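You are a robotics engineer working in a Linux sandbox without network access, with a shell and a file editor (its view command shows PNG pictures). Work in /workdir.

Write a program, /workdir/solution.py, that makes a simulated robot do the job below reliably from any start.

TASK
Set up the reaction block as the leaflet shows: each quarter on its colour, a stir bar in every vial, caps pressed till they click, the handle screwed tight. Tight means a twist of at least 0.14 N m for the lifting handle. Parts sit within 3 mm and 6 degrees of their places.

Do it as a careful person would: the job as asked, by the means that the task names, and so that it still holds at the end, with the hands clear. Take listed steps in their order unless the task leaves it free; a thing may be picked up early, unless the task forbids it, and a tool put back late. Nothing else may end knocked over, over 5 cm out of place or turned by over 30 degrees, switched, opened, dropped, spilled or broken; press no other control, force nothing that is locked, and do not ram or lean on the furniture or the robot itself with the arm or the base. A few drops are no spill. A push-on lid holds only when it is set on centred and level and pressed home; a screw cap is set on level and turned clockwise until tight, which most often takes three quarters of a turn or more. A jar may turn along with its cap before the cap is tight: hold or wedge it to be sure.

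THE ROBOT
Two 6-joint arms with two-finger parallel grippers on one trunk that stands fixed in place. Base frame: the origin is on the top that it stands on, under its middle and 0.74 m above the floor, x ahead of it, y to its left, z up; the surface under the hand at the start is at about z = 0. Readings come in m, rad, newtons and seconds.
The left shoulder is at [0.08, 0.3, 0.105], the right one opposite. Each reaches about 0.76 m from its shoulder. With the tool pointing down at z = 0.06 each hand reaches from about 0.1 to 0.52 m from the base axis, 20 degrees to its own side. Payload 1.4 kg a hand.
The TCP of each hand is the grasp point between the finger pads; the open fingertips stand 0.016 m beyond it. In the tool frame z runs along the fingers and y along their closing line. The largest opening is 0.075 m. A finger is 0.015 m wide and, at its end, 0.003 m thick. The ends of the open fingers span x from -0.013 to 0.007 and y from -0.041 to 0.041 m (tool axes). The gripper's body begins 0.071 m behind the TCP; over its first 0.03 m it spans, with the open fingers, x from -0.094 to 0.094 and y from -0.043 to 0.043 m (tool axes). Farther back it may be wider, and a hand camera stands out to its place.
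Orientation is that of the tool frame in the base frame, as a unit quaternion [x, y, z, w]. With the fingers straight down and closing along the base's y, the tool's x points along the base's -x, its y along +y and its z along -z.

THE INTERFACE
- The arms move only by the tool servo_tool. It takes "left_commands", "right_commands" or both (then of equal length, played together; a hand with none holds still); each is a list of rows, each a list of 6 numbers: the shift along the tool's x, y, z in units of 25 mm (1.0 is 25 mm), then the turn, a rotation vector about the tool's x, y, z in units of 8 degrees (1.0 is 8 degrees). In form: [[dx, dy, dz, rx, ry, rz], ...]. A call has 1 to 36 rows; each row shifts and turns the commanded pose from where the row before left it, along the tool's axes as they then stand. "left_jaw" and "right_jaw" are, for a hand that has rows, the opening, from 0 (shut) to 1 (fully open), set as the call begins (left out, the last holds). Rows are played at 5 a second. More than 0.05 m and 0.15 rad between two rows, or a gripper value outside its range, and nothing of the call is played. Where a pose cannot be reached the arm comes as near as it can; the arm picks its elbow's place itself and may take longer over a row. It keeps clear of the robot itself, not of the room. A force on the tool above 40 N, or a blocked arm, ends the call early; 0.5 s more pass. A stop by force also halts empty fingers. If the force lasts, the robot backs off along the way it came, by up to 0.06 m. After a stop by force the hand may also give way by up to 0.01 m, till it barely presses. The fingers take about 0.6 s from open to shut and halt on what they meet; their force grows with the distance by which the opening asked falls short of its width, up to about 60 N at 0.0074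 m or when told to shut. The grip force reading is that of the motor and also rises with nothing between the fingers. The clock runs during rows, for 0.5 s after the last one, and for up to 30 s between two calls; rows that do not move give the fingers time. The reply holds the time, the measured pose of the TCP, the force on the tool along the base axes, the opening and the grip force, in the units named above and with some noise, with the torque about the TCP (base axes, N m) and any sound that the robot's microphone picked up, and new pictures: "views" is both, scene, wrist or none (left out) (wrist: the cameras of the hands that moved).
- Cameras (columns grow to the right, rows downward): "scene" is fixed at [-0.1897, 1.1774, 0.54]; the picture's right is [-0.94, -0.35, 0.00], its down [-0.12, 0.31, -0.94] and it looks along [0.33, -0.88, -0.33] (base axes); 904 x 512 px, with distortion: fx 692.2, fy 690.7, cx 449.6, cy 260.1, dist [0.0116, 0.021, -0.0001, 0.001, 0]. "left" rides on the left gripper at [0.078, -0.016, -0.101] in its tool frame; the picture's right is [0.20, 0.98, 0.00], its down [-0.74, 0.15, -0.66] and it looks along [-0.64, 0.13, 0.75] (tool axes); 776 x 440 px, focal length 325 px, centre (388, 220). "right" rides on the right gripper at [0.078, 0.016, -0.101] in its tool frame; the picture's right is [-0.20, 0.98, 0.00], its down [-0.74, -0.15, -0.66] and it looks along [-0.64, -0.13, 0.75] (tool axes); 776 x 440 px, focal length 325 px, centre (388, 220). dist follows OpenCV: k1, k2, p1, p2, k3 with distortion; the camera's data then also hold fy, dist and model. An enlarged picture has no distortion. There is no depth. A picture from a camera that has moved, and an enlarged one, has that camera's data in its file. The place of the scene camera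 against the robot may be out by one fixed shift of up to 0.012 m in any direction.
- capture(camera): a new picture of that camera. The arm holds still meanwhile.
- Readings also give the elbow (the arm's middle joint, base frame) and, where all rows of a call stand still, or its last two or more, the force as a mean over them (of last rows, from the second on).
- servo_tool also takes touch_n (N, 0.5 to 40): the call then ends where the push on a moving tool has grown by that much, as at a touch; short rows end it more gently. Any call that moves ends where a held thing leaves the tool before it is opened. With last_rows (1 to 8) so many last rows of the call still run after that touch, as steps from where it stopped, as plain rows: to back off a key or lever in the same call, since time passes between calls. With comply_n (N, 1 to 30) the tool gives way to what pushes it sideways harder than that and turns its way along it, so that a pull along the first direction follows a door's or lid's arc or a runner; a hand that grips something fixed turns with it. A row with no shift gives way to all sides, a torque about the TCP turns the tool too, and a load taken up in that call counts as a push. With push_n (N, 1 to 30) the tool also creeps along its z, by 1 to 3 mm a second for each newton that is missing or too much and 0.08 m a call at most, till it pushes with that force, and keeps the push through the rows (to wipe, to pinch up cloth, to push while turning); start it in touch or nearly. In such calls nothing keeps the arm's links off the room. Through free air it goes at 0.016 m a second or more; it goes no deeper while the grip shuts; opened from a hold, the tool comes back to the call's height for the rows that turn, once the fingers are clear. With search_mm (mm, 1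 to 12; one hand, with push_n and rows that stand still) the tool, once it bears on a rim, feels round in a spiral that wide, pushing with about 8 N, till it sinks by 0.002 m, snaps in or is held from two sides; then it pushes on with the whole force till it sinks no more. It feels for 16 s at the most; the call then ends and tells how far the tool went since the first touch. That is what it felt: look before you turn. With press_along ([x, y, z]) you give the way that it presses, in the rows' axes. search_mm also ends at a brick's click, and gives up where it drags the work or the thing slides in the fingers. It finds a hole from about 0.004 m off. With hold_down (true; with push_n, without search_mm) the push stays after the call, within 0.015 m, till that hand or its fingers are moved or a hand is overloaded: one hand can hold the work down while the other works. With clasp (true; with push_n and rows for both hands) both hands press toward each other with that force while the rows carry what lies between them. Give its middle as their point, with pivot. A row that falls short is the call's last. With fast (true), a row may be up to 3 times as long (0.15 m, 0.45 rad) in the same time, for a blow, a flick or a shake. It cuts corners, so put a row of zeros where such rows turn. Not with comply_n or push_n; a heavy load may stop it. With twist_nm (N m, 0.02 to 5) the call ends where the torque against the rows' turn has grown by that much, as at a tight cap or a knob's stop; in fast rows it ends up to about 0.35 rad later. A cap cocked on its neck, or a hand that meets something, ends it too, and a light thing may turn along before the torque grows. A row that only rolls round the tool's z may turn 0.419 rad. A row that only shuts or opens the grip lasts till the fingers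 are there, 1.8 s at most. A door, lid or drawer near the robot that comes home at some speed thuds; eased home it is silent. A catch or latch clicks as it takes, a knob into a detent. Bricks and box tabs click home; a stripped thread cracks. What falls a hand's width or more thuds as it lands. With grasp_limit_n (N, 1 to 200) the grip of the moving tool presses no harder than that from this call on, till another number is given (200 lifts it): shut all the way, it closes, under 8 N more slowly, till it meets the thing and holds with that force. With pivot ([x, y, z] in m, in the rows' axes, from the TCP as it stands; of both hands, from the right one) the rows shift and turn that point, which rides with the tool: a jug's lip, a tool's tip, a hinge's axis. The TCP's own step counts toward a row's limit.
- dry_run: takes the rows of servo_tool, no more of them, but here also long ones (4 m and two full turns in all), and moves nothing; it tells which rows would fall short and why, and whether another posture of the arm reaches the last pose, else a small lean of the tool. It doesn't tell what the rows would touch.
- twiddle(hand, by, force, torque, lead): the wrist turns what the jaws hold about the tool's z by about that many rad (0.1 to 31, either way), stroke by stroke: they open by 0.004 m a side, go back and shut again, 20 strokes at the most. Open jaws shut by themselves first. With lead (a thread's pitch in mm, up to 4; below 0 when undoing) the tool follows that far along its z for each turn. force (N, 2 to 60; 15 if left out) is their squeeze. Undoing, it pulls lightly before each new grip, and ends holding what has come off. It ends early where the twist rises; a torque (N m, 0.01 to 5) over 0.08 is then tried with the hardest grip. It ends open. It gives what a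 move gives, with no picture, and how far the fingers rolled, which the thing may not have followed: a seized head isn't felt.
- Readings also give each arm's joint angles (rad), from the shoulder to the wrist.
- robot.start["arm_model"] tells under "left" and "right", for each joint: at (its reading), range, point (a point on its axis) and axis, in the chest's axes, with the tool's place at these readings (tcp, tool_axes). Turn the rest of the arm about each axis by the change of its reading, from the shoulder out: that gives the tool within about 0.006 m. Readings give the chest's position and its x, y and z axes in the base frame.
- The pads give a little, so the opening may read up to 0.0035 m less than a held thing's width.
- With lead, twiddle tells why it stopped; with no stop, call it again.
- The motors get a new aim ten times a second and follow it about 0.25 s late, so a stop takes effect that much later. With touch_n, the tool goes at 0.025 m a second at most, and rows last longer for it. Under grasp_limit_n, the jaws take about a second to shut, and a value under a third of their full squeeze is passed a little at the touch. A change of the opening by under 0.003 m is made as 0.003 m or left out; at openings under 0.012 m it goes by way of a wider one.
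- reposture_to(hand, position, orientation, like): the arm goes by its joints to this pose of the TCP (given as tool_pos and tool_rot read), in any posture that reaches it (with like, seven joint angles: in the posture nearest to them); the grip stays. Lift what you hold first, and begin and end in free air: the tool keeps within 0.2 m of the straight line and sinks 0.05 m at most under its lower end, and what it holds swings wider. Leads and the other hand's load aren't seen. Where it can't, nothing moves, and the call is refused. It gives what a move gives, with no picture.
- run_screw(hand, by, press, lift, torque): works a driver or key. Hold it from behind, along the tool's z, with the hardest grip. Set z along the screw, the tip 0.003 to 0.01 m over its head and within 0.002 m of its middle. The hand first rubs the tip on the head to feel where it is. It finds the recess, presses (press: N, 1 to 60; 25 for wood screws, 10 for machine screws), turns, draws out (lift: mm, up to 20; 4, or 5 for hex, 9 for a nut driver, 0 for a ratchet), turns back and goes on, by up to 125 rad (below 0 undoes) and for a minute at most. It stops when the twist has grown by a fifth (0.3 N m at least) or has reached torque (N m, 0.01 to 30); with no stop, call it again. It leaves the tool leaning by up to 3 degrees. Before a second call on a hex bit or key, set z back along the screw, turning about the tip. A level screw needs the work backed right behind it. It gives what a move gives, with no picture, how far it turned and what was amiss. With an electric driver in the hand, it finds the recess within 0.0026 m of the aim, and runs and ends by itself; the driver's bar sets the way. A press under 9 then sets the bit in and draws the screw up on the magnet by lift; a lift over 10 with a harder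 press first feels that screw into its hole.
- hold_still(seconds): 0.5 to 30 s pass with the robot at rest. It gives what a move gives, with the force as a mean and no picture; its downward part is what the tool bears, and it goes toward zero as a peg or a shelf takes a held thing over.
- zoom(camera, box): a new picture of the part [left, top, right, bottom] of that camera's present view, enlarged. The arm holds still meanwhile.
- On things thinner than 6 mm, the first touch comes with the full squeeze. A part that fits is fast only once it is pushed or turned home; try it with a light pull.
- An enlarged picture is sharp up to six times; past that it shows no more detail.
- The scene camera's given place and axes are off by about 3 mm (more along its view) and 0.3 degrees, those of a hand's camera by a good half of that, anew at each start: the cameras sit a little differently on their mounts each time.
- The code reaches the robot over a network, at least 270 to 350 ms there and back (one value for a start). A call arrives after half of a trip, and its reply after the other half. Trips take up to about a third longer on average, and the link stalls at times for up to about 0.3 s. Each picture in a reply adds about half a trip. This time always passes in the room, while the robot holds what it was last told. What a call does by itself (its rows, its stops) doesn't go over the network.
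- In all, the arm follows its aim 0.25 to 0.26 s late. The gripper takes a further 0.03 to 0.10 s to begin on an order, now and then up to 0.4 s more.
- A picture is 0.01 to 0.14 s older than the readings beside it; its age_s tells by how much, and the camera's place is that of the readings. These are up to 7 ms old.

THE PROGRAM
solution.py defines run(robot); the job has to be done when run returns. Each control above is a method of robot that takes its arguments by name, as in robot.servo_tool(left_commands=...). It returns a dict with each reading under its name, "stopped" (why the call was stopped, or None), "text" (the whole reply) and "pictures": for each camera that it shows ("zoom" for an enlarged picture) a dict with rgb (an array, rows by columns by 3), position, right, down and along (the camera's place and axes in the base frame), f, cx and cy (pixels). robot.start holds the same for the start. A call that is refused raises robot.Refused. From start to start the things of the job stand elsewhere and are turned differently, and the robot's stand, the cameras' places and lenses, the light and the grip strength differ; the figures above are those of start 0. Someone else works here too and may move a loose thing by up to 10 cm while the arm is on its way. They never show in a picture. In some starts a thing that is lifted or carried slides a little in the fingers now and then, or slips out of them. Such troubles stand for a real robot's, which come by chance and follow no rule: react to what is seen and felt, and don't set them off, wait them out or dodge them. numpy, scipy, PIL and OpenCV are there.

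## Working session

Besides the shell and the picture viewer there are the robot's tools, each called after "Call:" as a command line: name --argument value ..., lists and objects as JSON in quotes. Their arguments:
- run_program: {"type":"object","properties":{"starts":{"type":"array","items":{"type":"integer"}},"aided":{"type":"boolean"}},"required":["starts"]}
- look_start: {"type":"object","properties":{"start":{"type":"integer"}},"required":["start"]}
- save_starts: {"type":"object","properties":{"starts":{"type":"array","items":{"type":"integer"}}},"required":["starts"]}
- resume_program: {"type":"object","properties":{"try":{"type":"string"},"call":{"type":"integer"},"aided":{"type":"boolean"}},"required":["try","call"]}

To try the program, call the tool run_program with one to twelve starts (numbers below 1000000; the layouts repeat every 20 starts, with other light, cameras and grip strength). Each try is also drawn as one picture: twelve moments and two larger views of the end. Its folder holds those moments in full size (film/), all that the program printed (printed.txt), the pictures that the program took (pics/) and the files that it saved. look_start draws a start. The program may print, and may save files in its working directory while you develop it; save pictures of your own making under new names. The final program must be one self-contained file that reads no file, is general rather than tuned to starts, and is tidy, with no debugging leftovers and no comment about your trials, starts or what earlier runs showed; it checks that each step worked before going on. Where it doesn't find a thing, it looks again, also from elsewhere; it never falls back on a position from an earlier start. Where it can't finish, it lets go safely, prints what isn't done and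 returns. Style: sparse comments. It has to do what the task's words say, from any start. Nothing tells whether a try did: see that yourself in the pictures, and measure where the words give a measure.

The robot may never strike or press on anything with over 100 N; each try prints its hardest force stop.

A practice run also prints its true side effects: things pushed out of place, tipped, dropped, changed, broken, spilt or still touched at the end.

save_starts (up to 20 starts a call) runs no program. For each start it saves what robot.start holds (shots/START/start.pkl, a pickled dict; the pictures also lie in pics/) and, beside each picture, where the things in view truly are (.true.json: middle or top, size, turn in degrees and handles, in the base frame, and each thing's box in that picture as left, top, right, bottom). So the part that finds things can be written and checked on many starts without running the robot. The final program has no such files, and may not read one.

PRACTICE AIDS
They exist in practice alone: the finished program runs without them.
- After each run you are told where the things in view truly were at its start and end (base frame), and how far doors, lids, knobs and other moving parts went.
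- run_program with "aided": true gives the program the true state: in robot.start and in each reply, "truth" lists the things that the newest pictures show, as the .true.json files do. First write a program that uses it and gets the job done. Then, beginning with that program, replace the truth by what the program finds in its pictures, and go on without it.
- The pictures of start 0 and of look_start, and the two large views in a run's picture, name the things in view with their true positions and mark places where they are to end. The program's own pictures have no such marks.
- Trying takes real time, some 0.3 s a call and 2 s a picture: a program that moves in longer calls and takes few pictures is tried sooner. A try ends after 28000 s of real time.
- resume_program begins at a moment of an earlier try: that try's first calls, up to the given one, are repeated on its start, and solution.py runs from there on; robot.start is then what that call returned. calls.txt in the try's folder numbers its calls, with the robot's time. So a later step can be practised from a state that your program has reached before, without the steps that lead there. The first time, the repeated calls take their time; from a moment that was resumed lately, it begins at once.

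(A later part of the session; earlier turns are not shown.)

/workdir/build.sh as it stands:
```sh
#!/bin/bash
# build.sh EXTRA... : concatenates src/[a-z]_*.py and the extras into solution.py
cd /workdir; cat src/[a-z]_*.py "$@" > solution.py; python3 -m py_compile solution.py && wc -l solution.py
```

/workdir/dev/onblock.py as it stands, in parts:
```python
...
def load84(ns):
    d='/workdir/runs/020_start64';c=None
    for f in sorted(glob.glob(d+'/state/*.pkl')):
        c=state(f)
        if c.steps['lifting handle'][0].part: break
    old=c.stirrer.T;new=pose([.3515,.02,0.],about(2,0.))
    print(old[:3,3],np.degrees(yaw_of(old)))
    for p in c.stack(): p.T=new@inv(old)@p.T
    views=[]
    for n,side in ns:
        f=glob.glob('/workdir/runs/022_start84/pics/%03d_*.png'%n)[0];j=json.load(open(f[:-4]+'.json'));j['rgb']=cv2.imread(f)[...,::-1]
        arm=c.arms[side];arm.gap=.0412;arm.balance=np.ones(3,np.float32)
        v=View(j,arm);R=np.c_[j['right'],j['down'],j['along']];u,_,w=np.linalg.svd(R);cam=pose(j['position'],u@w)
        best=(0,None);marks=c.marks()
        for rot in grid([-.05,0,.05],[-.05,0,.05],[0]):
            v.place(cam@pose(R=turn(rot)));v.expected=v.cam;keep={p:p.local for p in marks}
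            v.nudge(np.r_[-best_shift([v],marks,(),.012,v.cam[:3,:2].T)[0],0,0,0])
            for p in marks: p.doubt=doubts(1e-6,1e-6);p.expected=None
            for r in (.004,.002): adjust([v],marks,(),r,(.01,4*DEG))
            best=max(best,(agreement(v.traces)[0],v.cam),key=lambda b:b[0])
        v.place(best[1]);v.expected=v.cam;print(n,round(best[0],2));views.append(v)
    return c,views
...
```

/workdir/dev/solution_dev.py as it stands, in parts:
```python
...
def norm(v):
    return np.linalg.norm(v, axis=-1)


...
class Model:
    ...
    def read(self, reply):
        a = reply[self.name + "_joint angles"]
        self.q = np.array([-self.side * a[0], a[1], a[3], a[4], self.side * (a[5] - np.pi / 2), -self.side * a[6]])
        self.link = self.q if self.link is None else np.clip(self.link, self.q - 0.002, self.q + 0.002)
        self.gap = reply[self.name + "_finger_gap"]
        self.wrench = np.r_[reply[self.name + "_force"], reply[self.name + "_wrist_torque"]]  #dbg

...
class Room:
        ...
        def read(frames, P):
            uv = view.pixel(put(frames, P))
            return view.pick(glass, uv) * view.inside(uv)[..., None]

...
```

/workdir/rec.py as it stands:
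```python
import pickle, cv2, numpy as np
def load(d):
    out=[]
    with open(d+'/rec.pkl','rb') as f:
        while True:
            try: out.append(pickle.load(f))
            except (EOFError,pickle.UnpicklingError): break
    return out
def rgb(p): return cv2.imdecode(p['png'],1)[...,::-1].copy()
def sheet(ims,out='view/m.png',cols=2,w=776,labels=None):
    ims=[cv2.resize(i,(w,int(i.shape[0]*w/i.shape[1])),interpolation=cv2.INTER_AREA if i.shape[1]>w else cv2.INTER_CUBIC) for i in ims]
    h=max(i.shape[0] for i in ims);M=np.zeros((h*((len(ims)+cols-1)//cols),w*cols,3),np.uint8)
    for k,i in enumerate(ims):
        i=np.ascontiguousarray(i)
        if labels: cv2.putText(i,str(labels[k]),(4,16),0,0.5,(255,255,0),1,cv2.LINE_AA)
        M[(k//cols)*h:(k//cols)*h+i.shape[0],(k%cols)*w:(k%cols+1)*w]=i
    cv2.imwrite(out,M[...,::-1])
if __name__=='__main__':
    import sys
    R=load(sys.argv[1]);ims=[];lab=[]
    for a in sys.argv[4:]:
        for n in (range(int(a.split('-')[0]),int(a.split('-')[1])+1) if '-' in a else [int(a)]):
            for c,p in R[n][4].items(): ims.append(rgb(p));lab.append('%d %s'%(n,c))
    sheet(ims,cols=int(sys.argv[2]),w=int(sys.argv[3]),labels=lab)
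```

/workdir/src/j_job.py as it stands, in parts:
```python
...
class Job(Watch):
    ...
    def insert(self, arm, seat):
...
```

View /workdir/view/m.png

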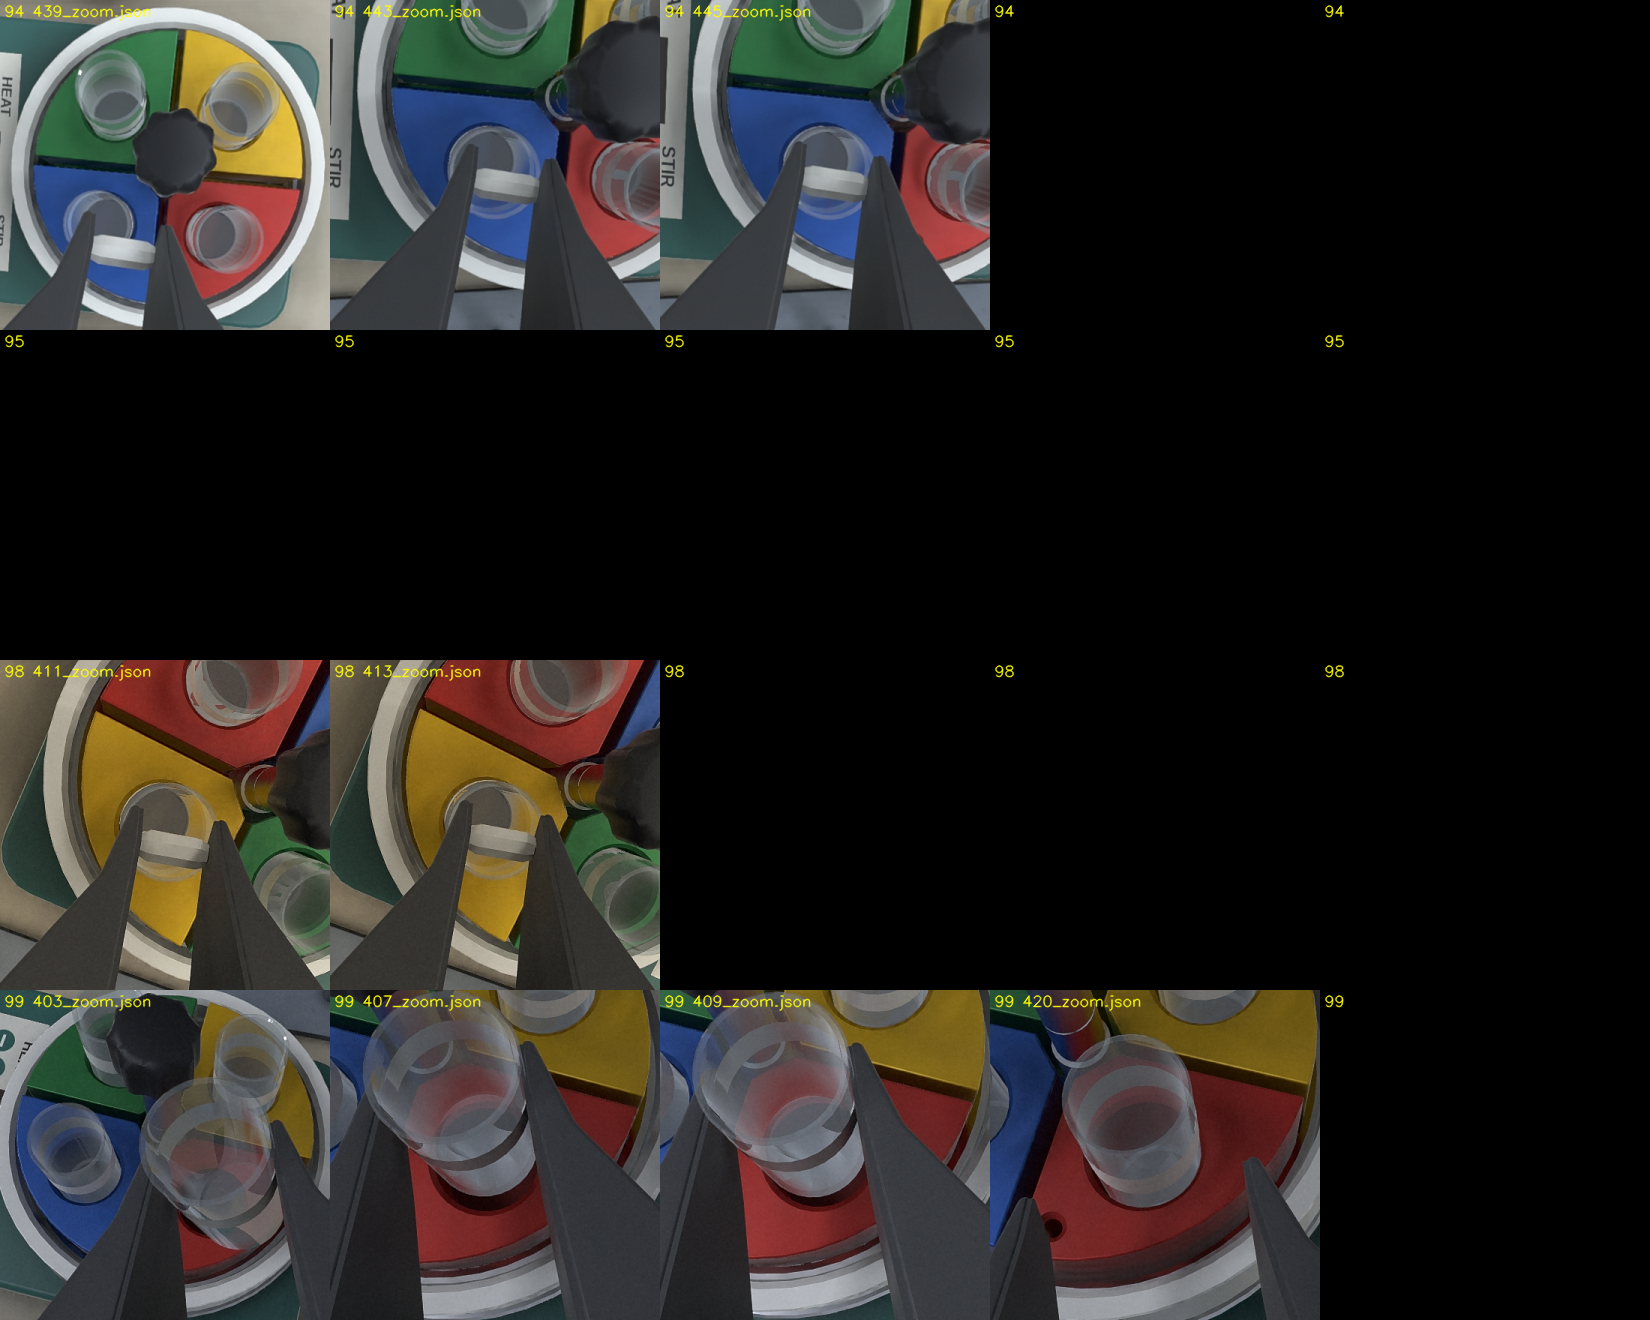

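```bash
cd /workdir; cat > dev/barpics.py <<'E'
import glob,cv2,sys,json,numpy as np
sys.path.insert(0,'/workdir')
import rec
def pics(run,s,c,lo=380):
    got=[]
    for f in sorted(glob.glob(f'/workdir/runs/{run}_start{s}/pics/*_zoom.json')):
        j=json.load(open(f));n=int(f.split('/')[-1].split('_')[0])
        if n<lo: continue
        im=cv2.imread(f.replace('.json','.png'));h,w=im.shape[:2]
        p=np.array(j['position']);a=np.array(j['along'])+np.array(j['right'])*(w/2-j['cx'])/j['f']+np.array(j['down'])*(h/2-j['cy'])/j['f'];a/=np.linalg.norm(a)
        hit=p+a*(0.085-p[2])/a[2]
        if a[2]<-0.96 and np.hypot(*(hit[:2]-c))<0.07 and j['f']>1100: got.append((f,round(j['f']),round(p[2],2)))
    return got
if __name__=='__main__':
    run=sys.argv[1];ims=[];names=[]
    for arg in sys.argv[2:]:
        s,x,y=arg.split(',');got=pics(run,s,(float(x),float(y)))
        print(s,[(g[0].split('/')[-1][:3],)+g[1:] for g in got])
        got=[g[0] for g in got][:6]
        for f in got+[None]*(6-len(got)):
            im=cv2.imread(f.replace('.json','.png'))[...,::-1] if f else np.zeros((440,776,3),np.uint8)
            h,w=im.shape[:2];im=im[:,max(0,w//2-h//2):w//2+h//2]
            ims.append(cv2.resize(im,(440,440)));names.append(f'{s} '+(f.split('/')[-1][:3] if f else ''))
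    rec.sheet(ims,'/workdir/view/m.png',6,260,names)
E
python3 dev/barpics.py 025 94,.343,.029 95,.22,.022 98,.346,.162 99,.242,-.036
```

```text
94 []
95 []
98 []
99 []
```

View /workdir/view/m.png

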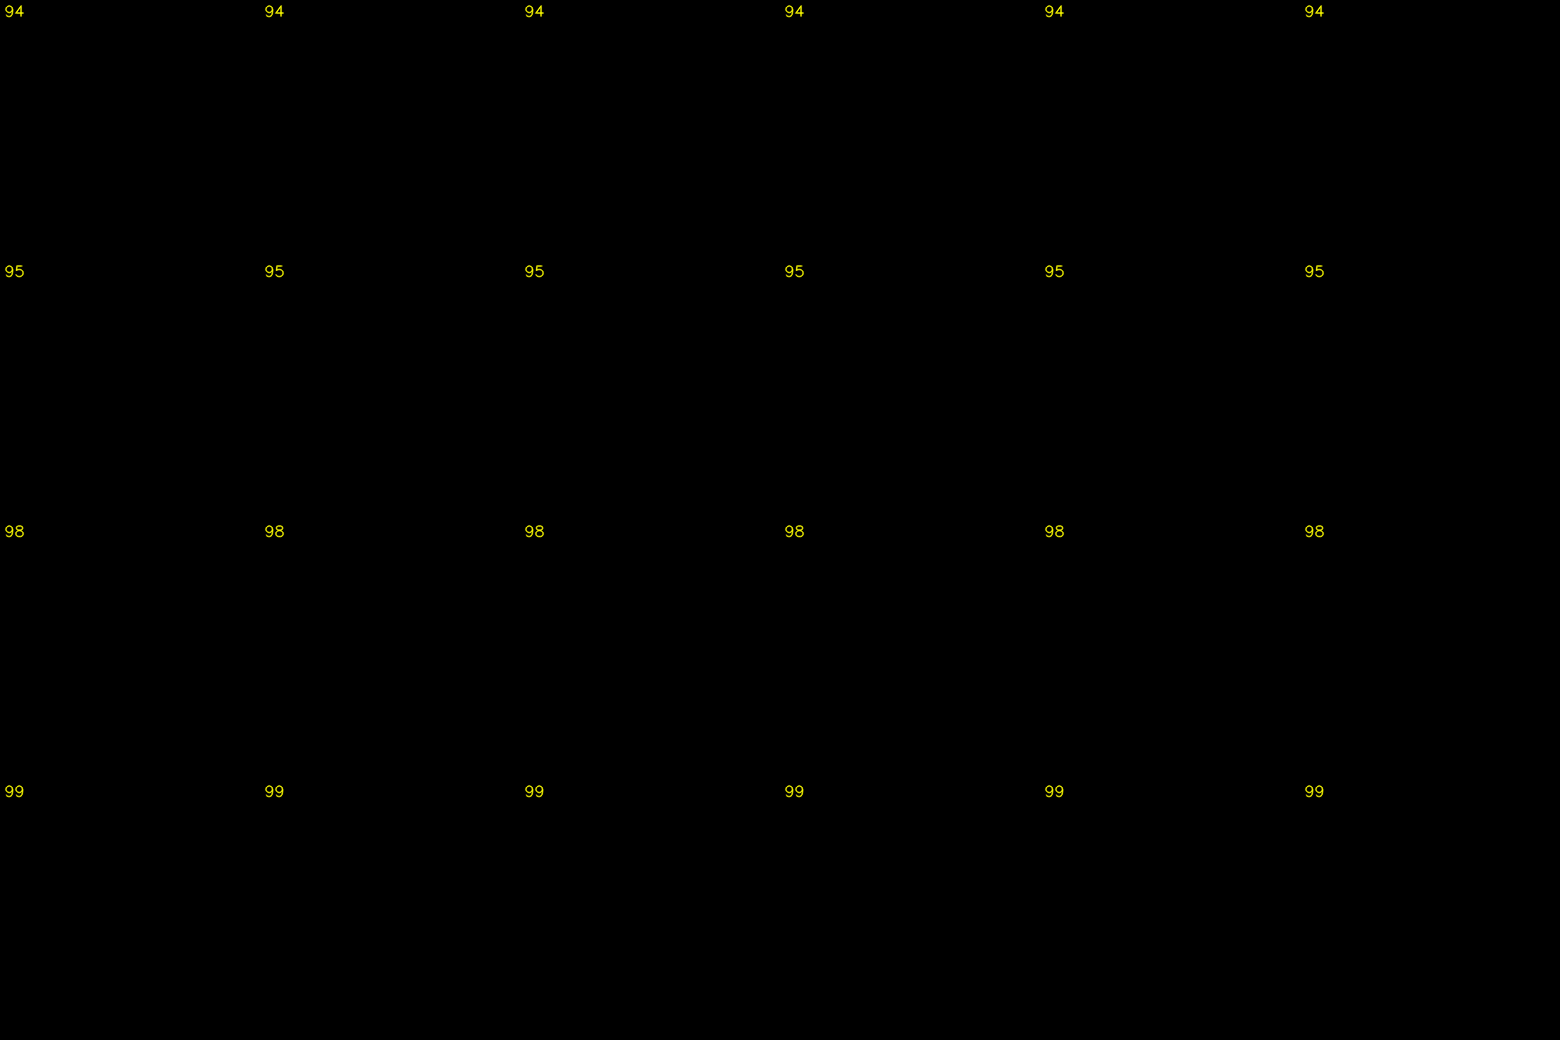

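```bash
cd /workdir; python3 - <<'E'
import glob,cv2,json,numpy as np
for f in sorted(glob.glob('runs/025_start95/pics/*_zoom.json')):
    j=json.load(open(f));n=int(f.split('/')[-1].split('_')[0])
    if not 400<n<480: continue
    h,w=cv2.imread(f.replace('.json','.png')).shape[:2]
    p=np.array(j['position']);a=np.array(j['along'])+np.array(j['right'])*(w/2-j['cx'])/j['f']+np.array(j['down'])*(h/2-j['cy'])/j['f'];a/=np.linalg.norm(a)
    print(n,round(j['f']),p.round(3),round(a[2],2),(p+a*(0.085-p[2])/a[2]).round(3),w,h)
E
```

```text
413 953 [ 0.21  -0.153  0.083] 0.12 [ 0.215 -0.136  0.085] 776 440
416 1486 [ 0.21  -0.125  0.197] -0.97 [ 0.188 -0.141  0.085] 776 440
426 743 [0.156 0.032 0.323] -0.96 [0.222 0.016 0.085] 776 440
430 727 [ 0.241 -0.001  0.292] -0.97 [0.241 0.053 0.085] 776 440
431 726 [ 0.241 -0.001  0.292] -0.97 [0.241 0.053 0.085] 776 440
437 809 [0.24  0.044 0.304] -1.0 [0.244 0.037 0.085] 776 440
440 1411 [ 0.149 -0.192  0.188] -0.98 [ 0.169 -0.202  0.085] 776 440
447 692 [ 0.252 -0.007  0.329] -0.99 [0.229 0.011 0.085] 776 440
450 734 [0.243 0.042 0.297] -0.96 [0.186 0.045 0.085] 776 440
453 698 [0.245 0.04  0.287] -0.96 [0.185 0.044 0.085] 776 440
462 975 [0.181 0.025 0.346] -0.99 [0.196 0.051 0.085] 776 440
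464 1569 [ 0.186 -0.212  0.208] -0.94 [ 0.183 -0.257  0.085] 776 440
466 1432 [ 0.17  -0.259  0.194] -0.99 [ 0.177 -0.271  0.085] 776 440
474 754 [0.197 0.027 0.289] -0.98 [ 0.2   -0.018  0.085] 776 440
477 742 [0.195 0.028 0.286] -0.97 [ 0.201 -0.018  0.085] 776 440
```

```bash
cd /workdir; python3 - <<'E'
s=open('dev/barpics.py').read()
s=s.replace("if a[2]<-0.96 and np.hypot(*(hit[:2]-c))<0.07 and j['f']>1100:","if a[2]<-0.985 and 0.02<np.hypot(*(hit[:2]-c))<0.06 and j['f']>790 and p[2]>0.27:")
open('dev/barpics.py','w').write(s)
E
python3 dev/barpics.py 025 94,.343,.029 95,.22,.022 98,.346,.162 99,.242,-.036
```

```text
94 [('411', 930, np.float64(0.3)), ('413', 935, np.float64(0.3)), ('424', 889, np.float64(0.3)), ('456', 810, np.float64(0.31)), ('502', 1045, np.float64(0.35)), ('524', 858, np.float64(0.31))]
95 [('437', 809, np.float64(0.3)), ('462', 975, np.float64(0.35)), ('487', 1044, np.float64(0.3)), ('509', 810, np.float64(0.3))]
98 [('467', 955, np.float64(0.34))]
99 [('443', 1002, np.float64(0.34)), ('470', 948, np.float64(0.34)), ('494', 986, np.float64(0.34)), ('517', 842, np.float64(0.3))]
```

View /workdir/view/m.png

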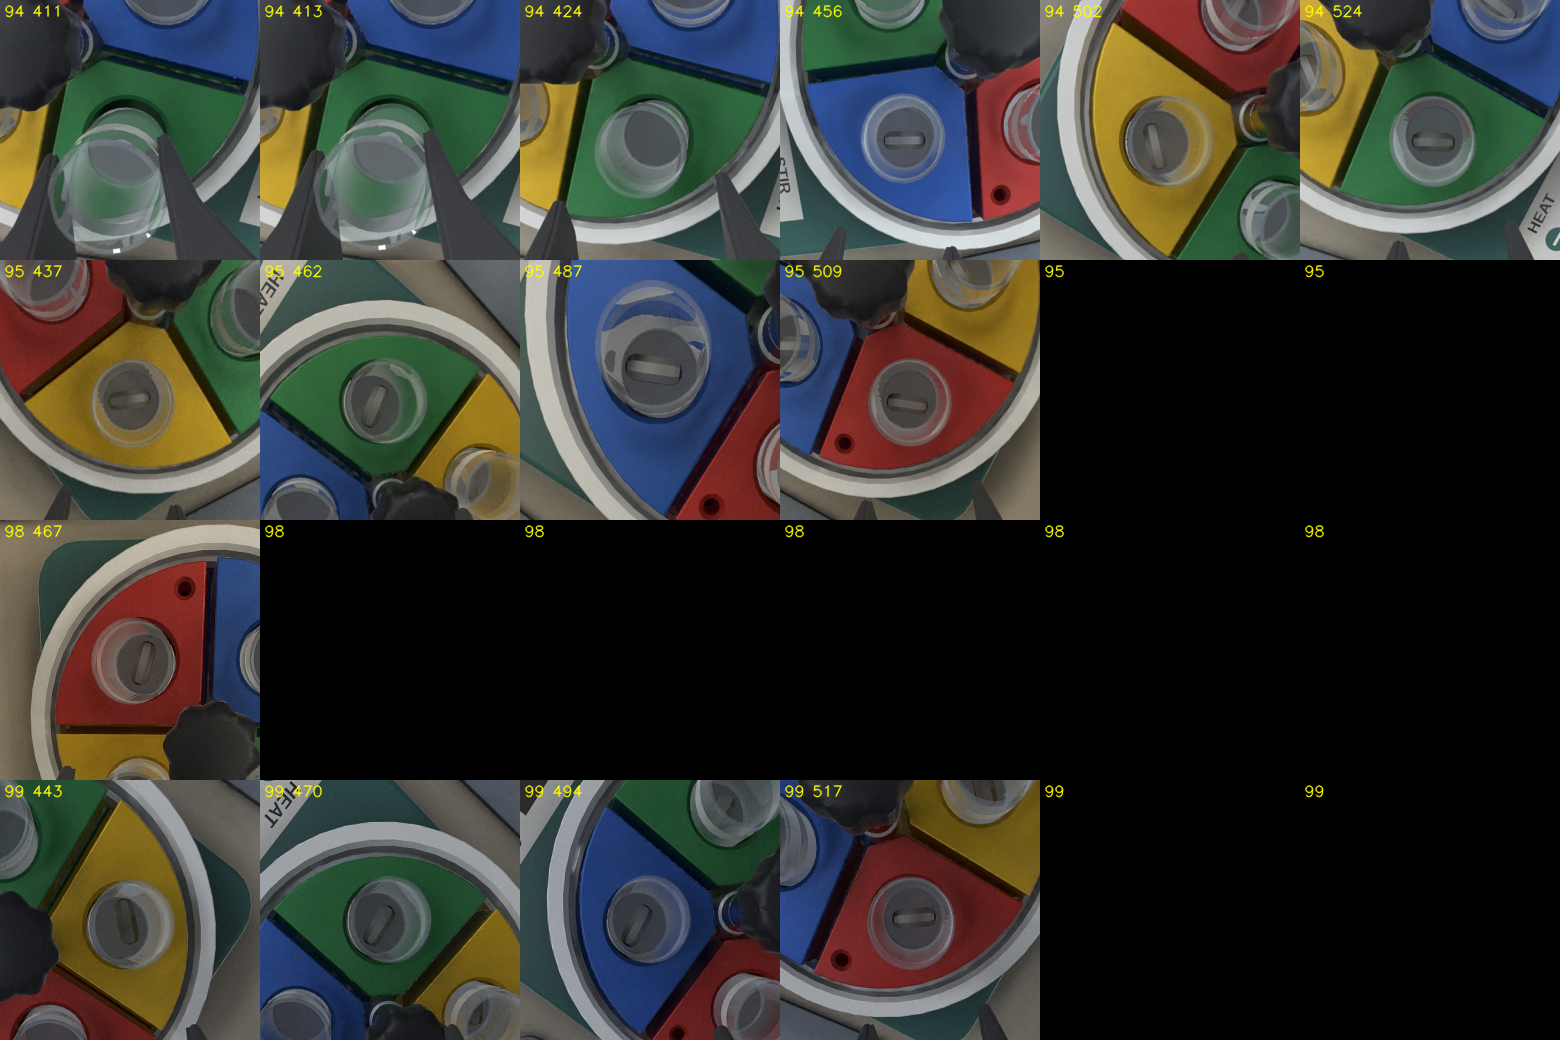

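```bash
cd /workdir; cp solution.py old/final_025.py; for d in runs/025_start*; do echo "$d: captures after call 60: $(awk '$1>60 && /capture/ {printf "%s ", $1}' $d/calls.txt)"; done; ./build.sh src/dbg.py dev/x_run.py; cat dev/x_run.py; df -h . | tail -1
```

```text
runs/025_start102: captures after call 60: 
runs/025_start105: captures after call 60: 
runs/025_start89: captures after call 60: 
runs/025_start91: captures after call 60: 
runs/025_start92: captures after call 60: 
runs/025_start93: captures after call 60: 
runs/025_start94: captures after call 60: 114 116 118 
runs/025_start95: captures after call 60: 522 524 
runs/025_start96: captures after call 60: 
runs/025_start97: captures after call 60: 
runs/025_start98: captures after call 60: 452 454 
runs/025_start99: captures after call 60: 
2627 solution.py
_run=run
def run(robot):
    robot=Recorder(robot)
    try: _run(robot);log('DONE')
    except Exception: log(traceback.format_exc());print('FAILED')
/dev/vda        252G   22G   60G  27% /
```

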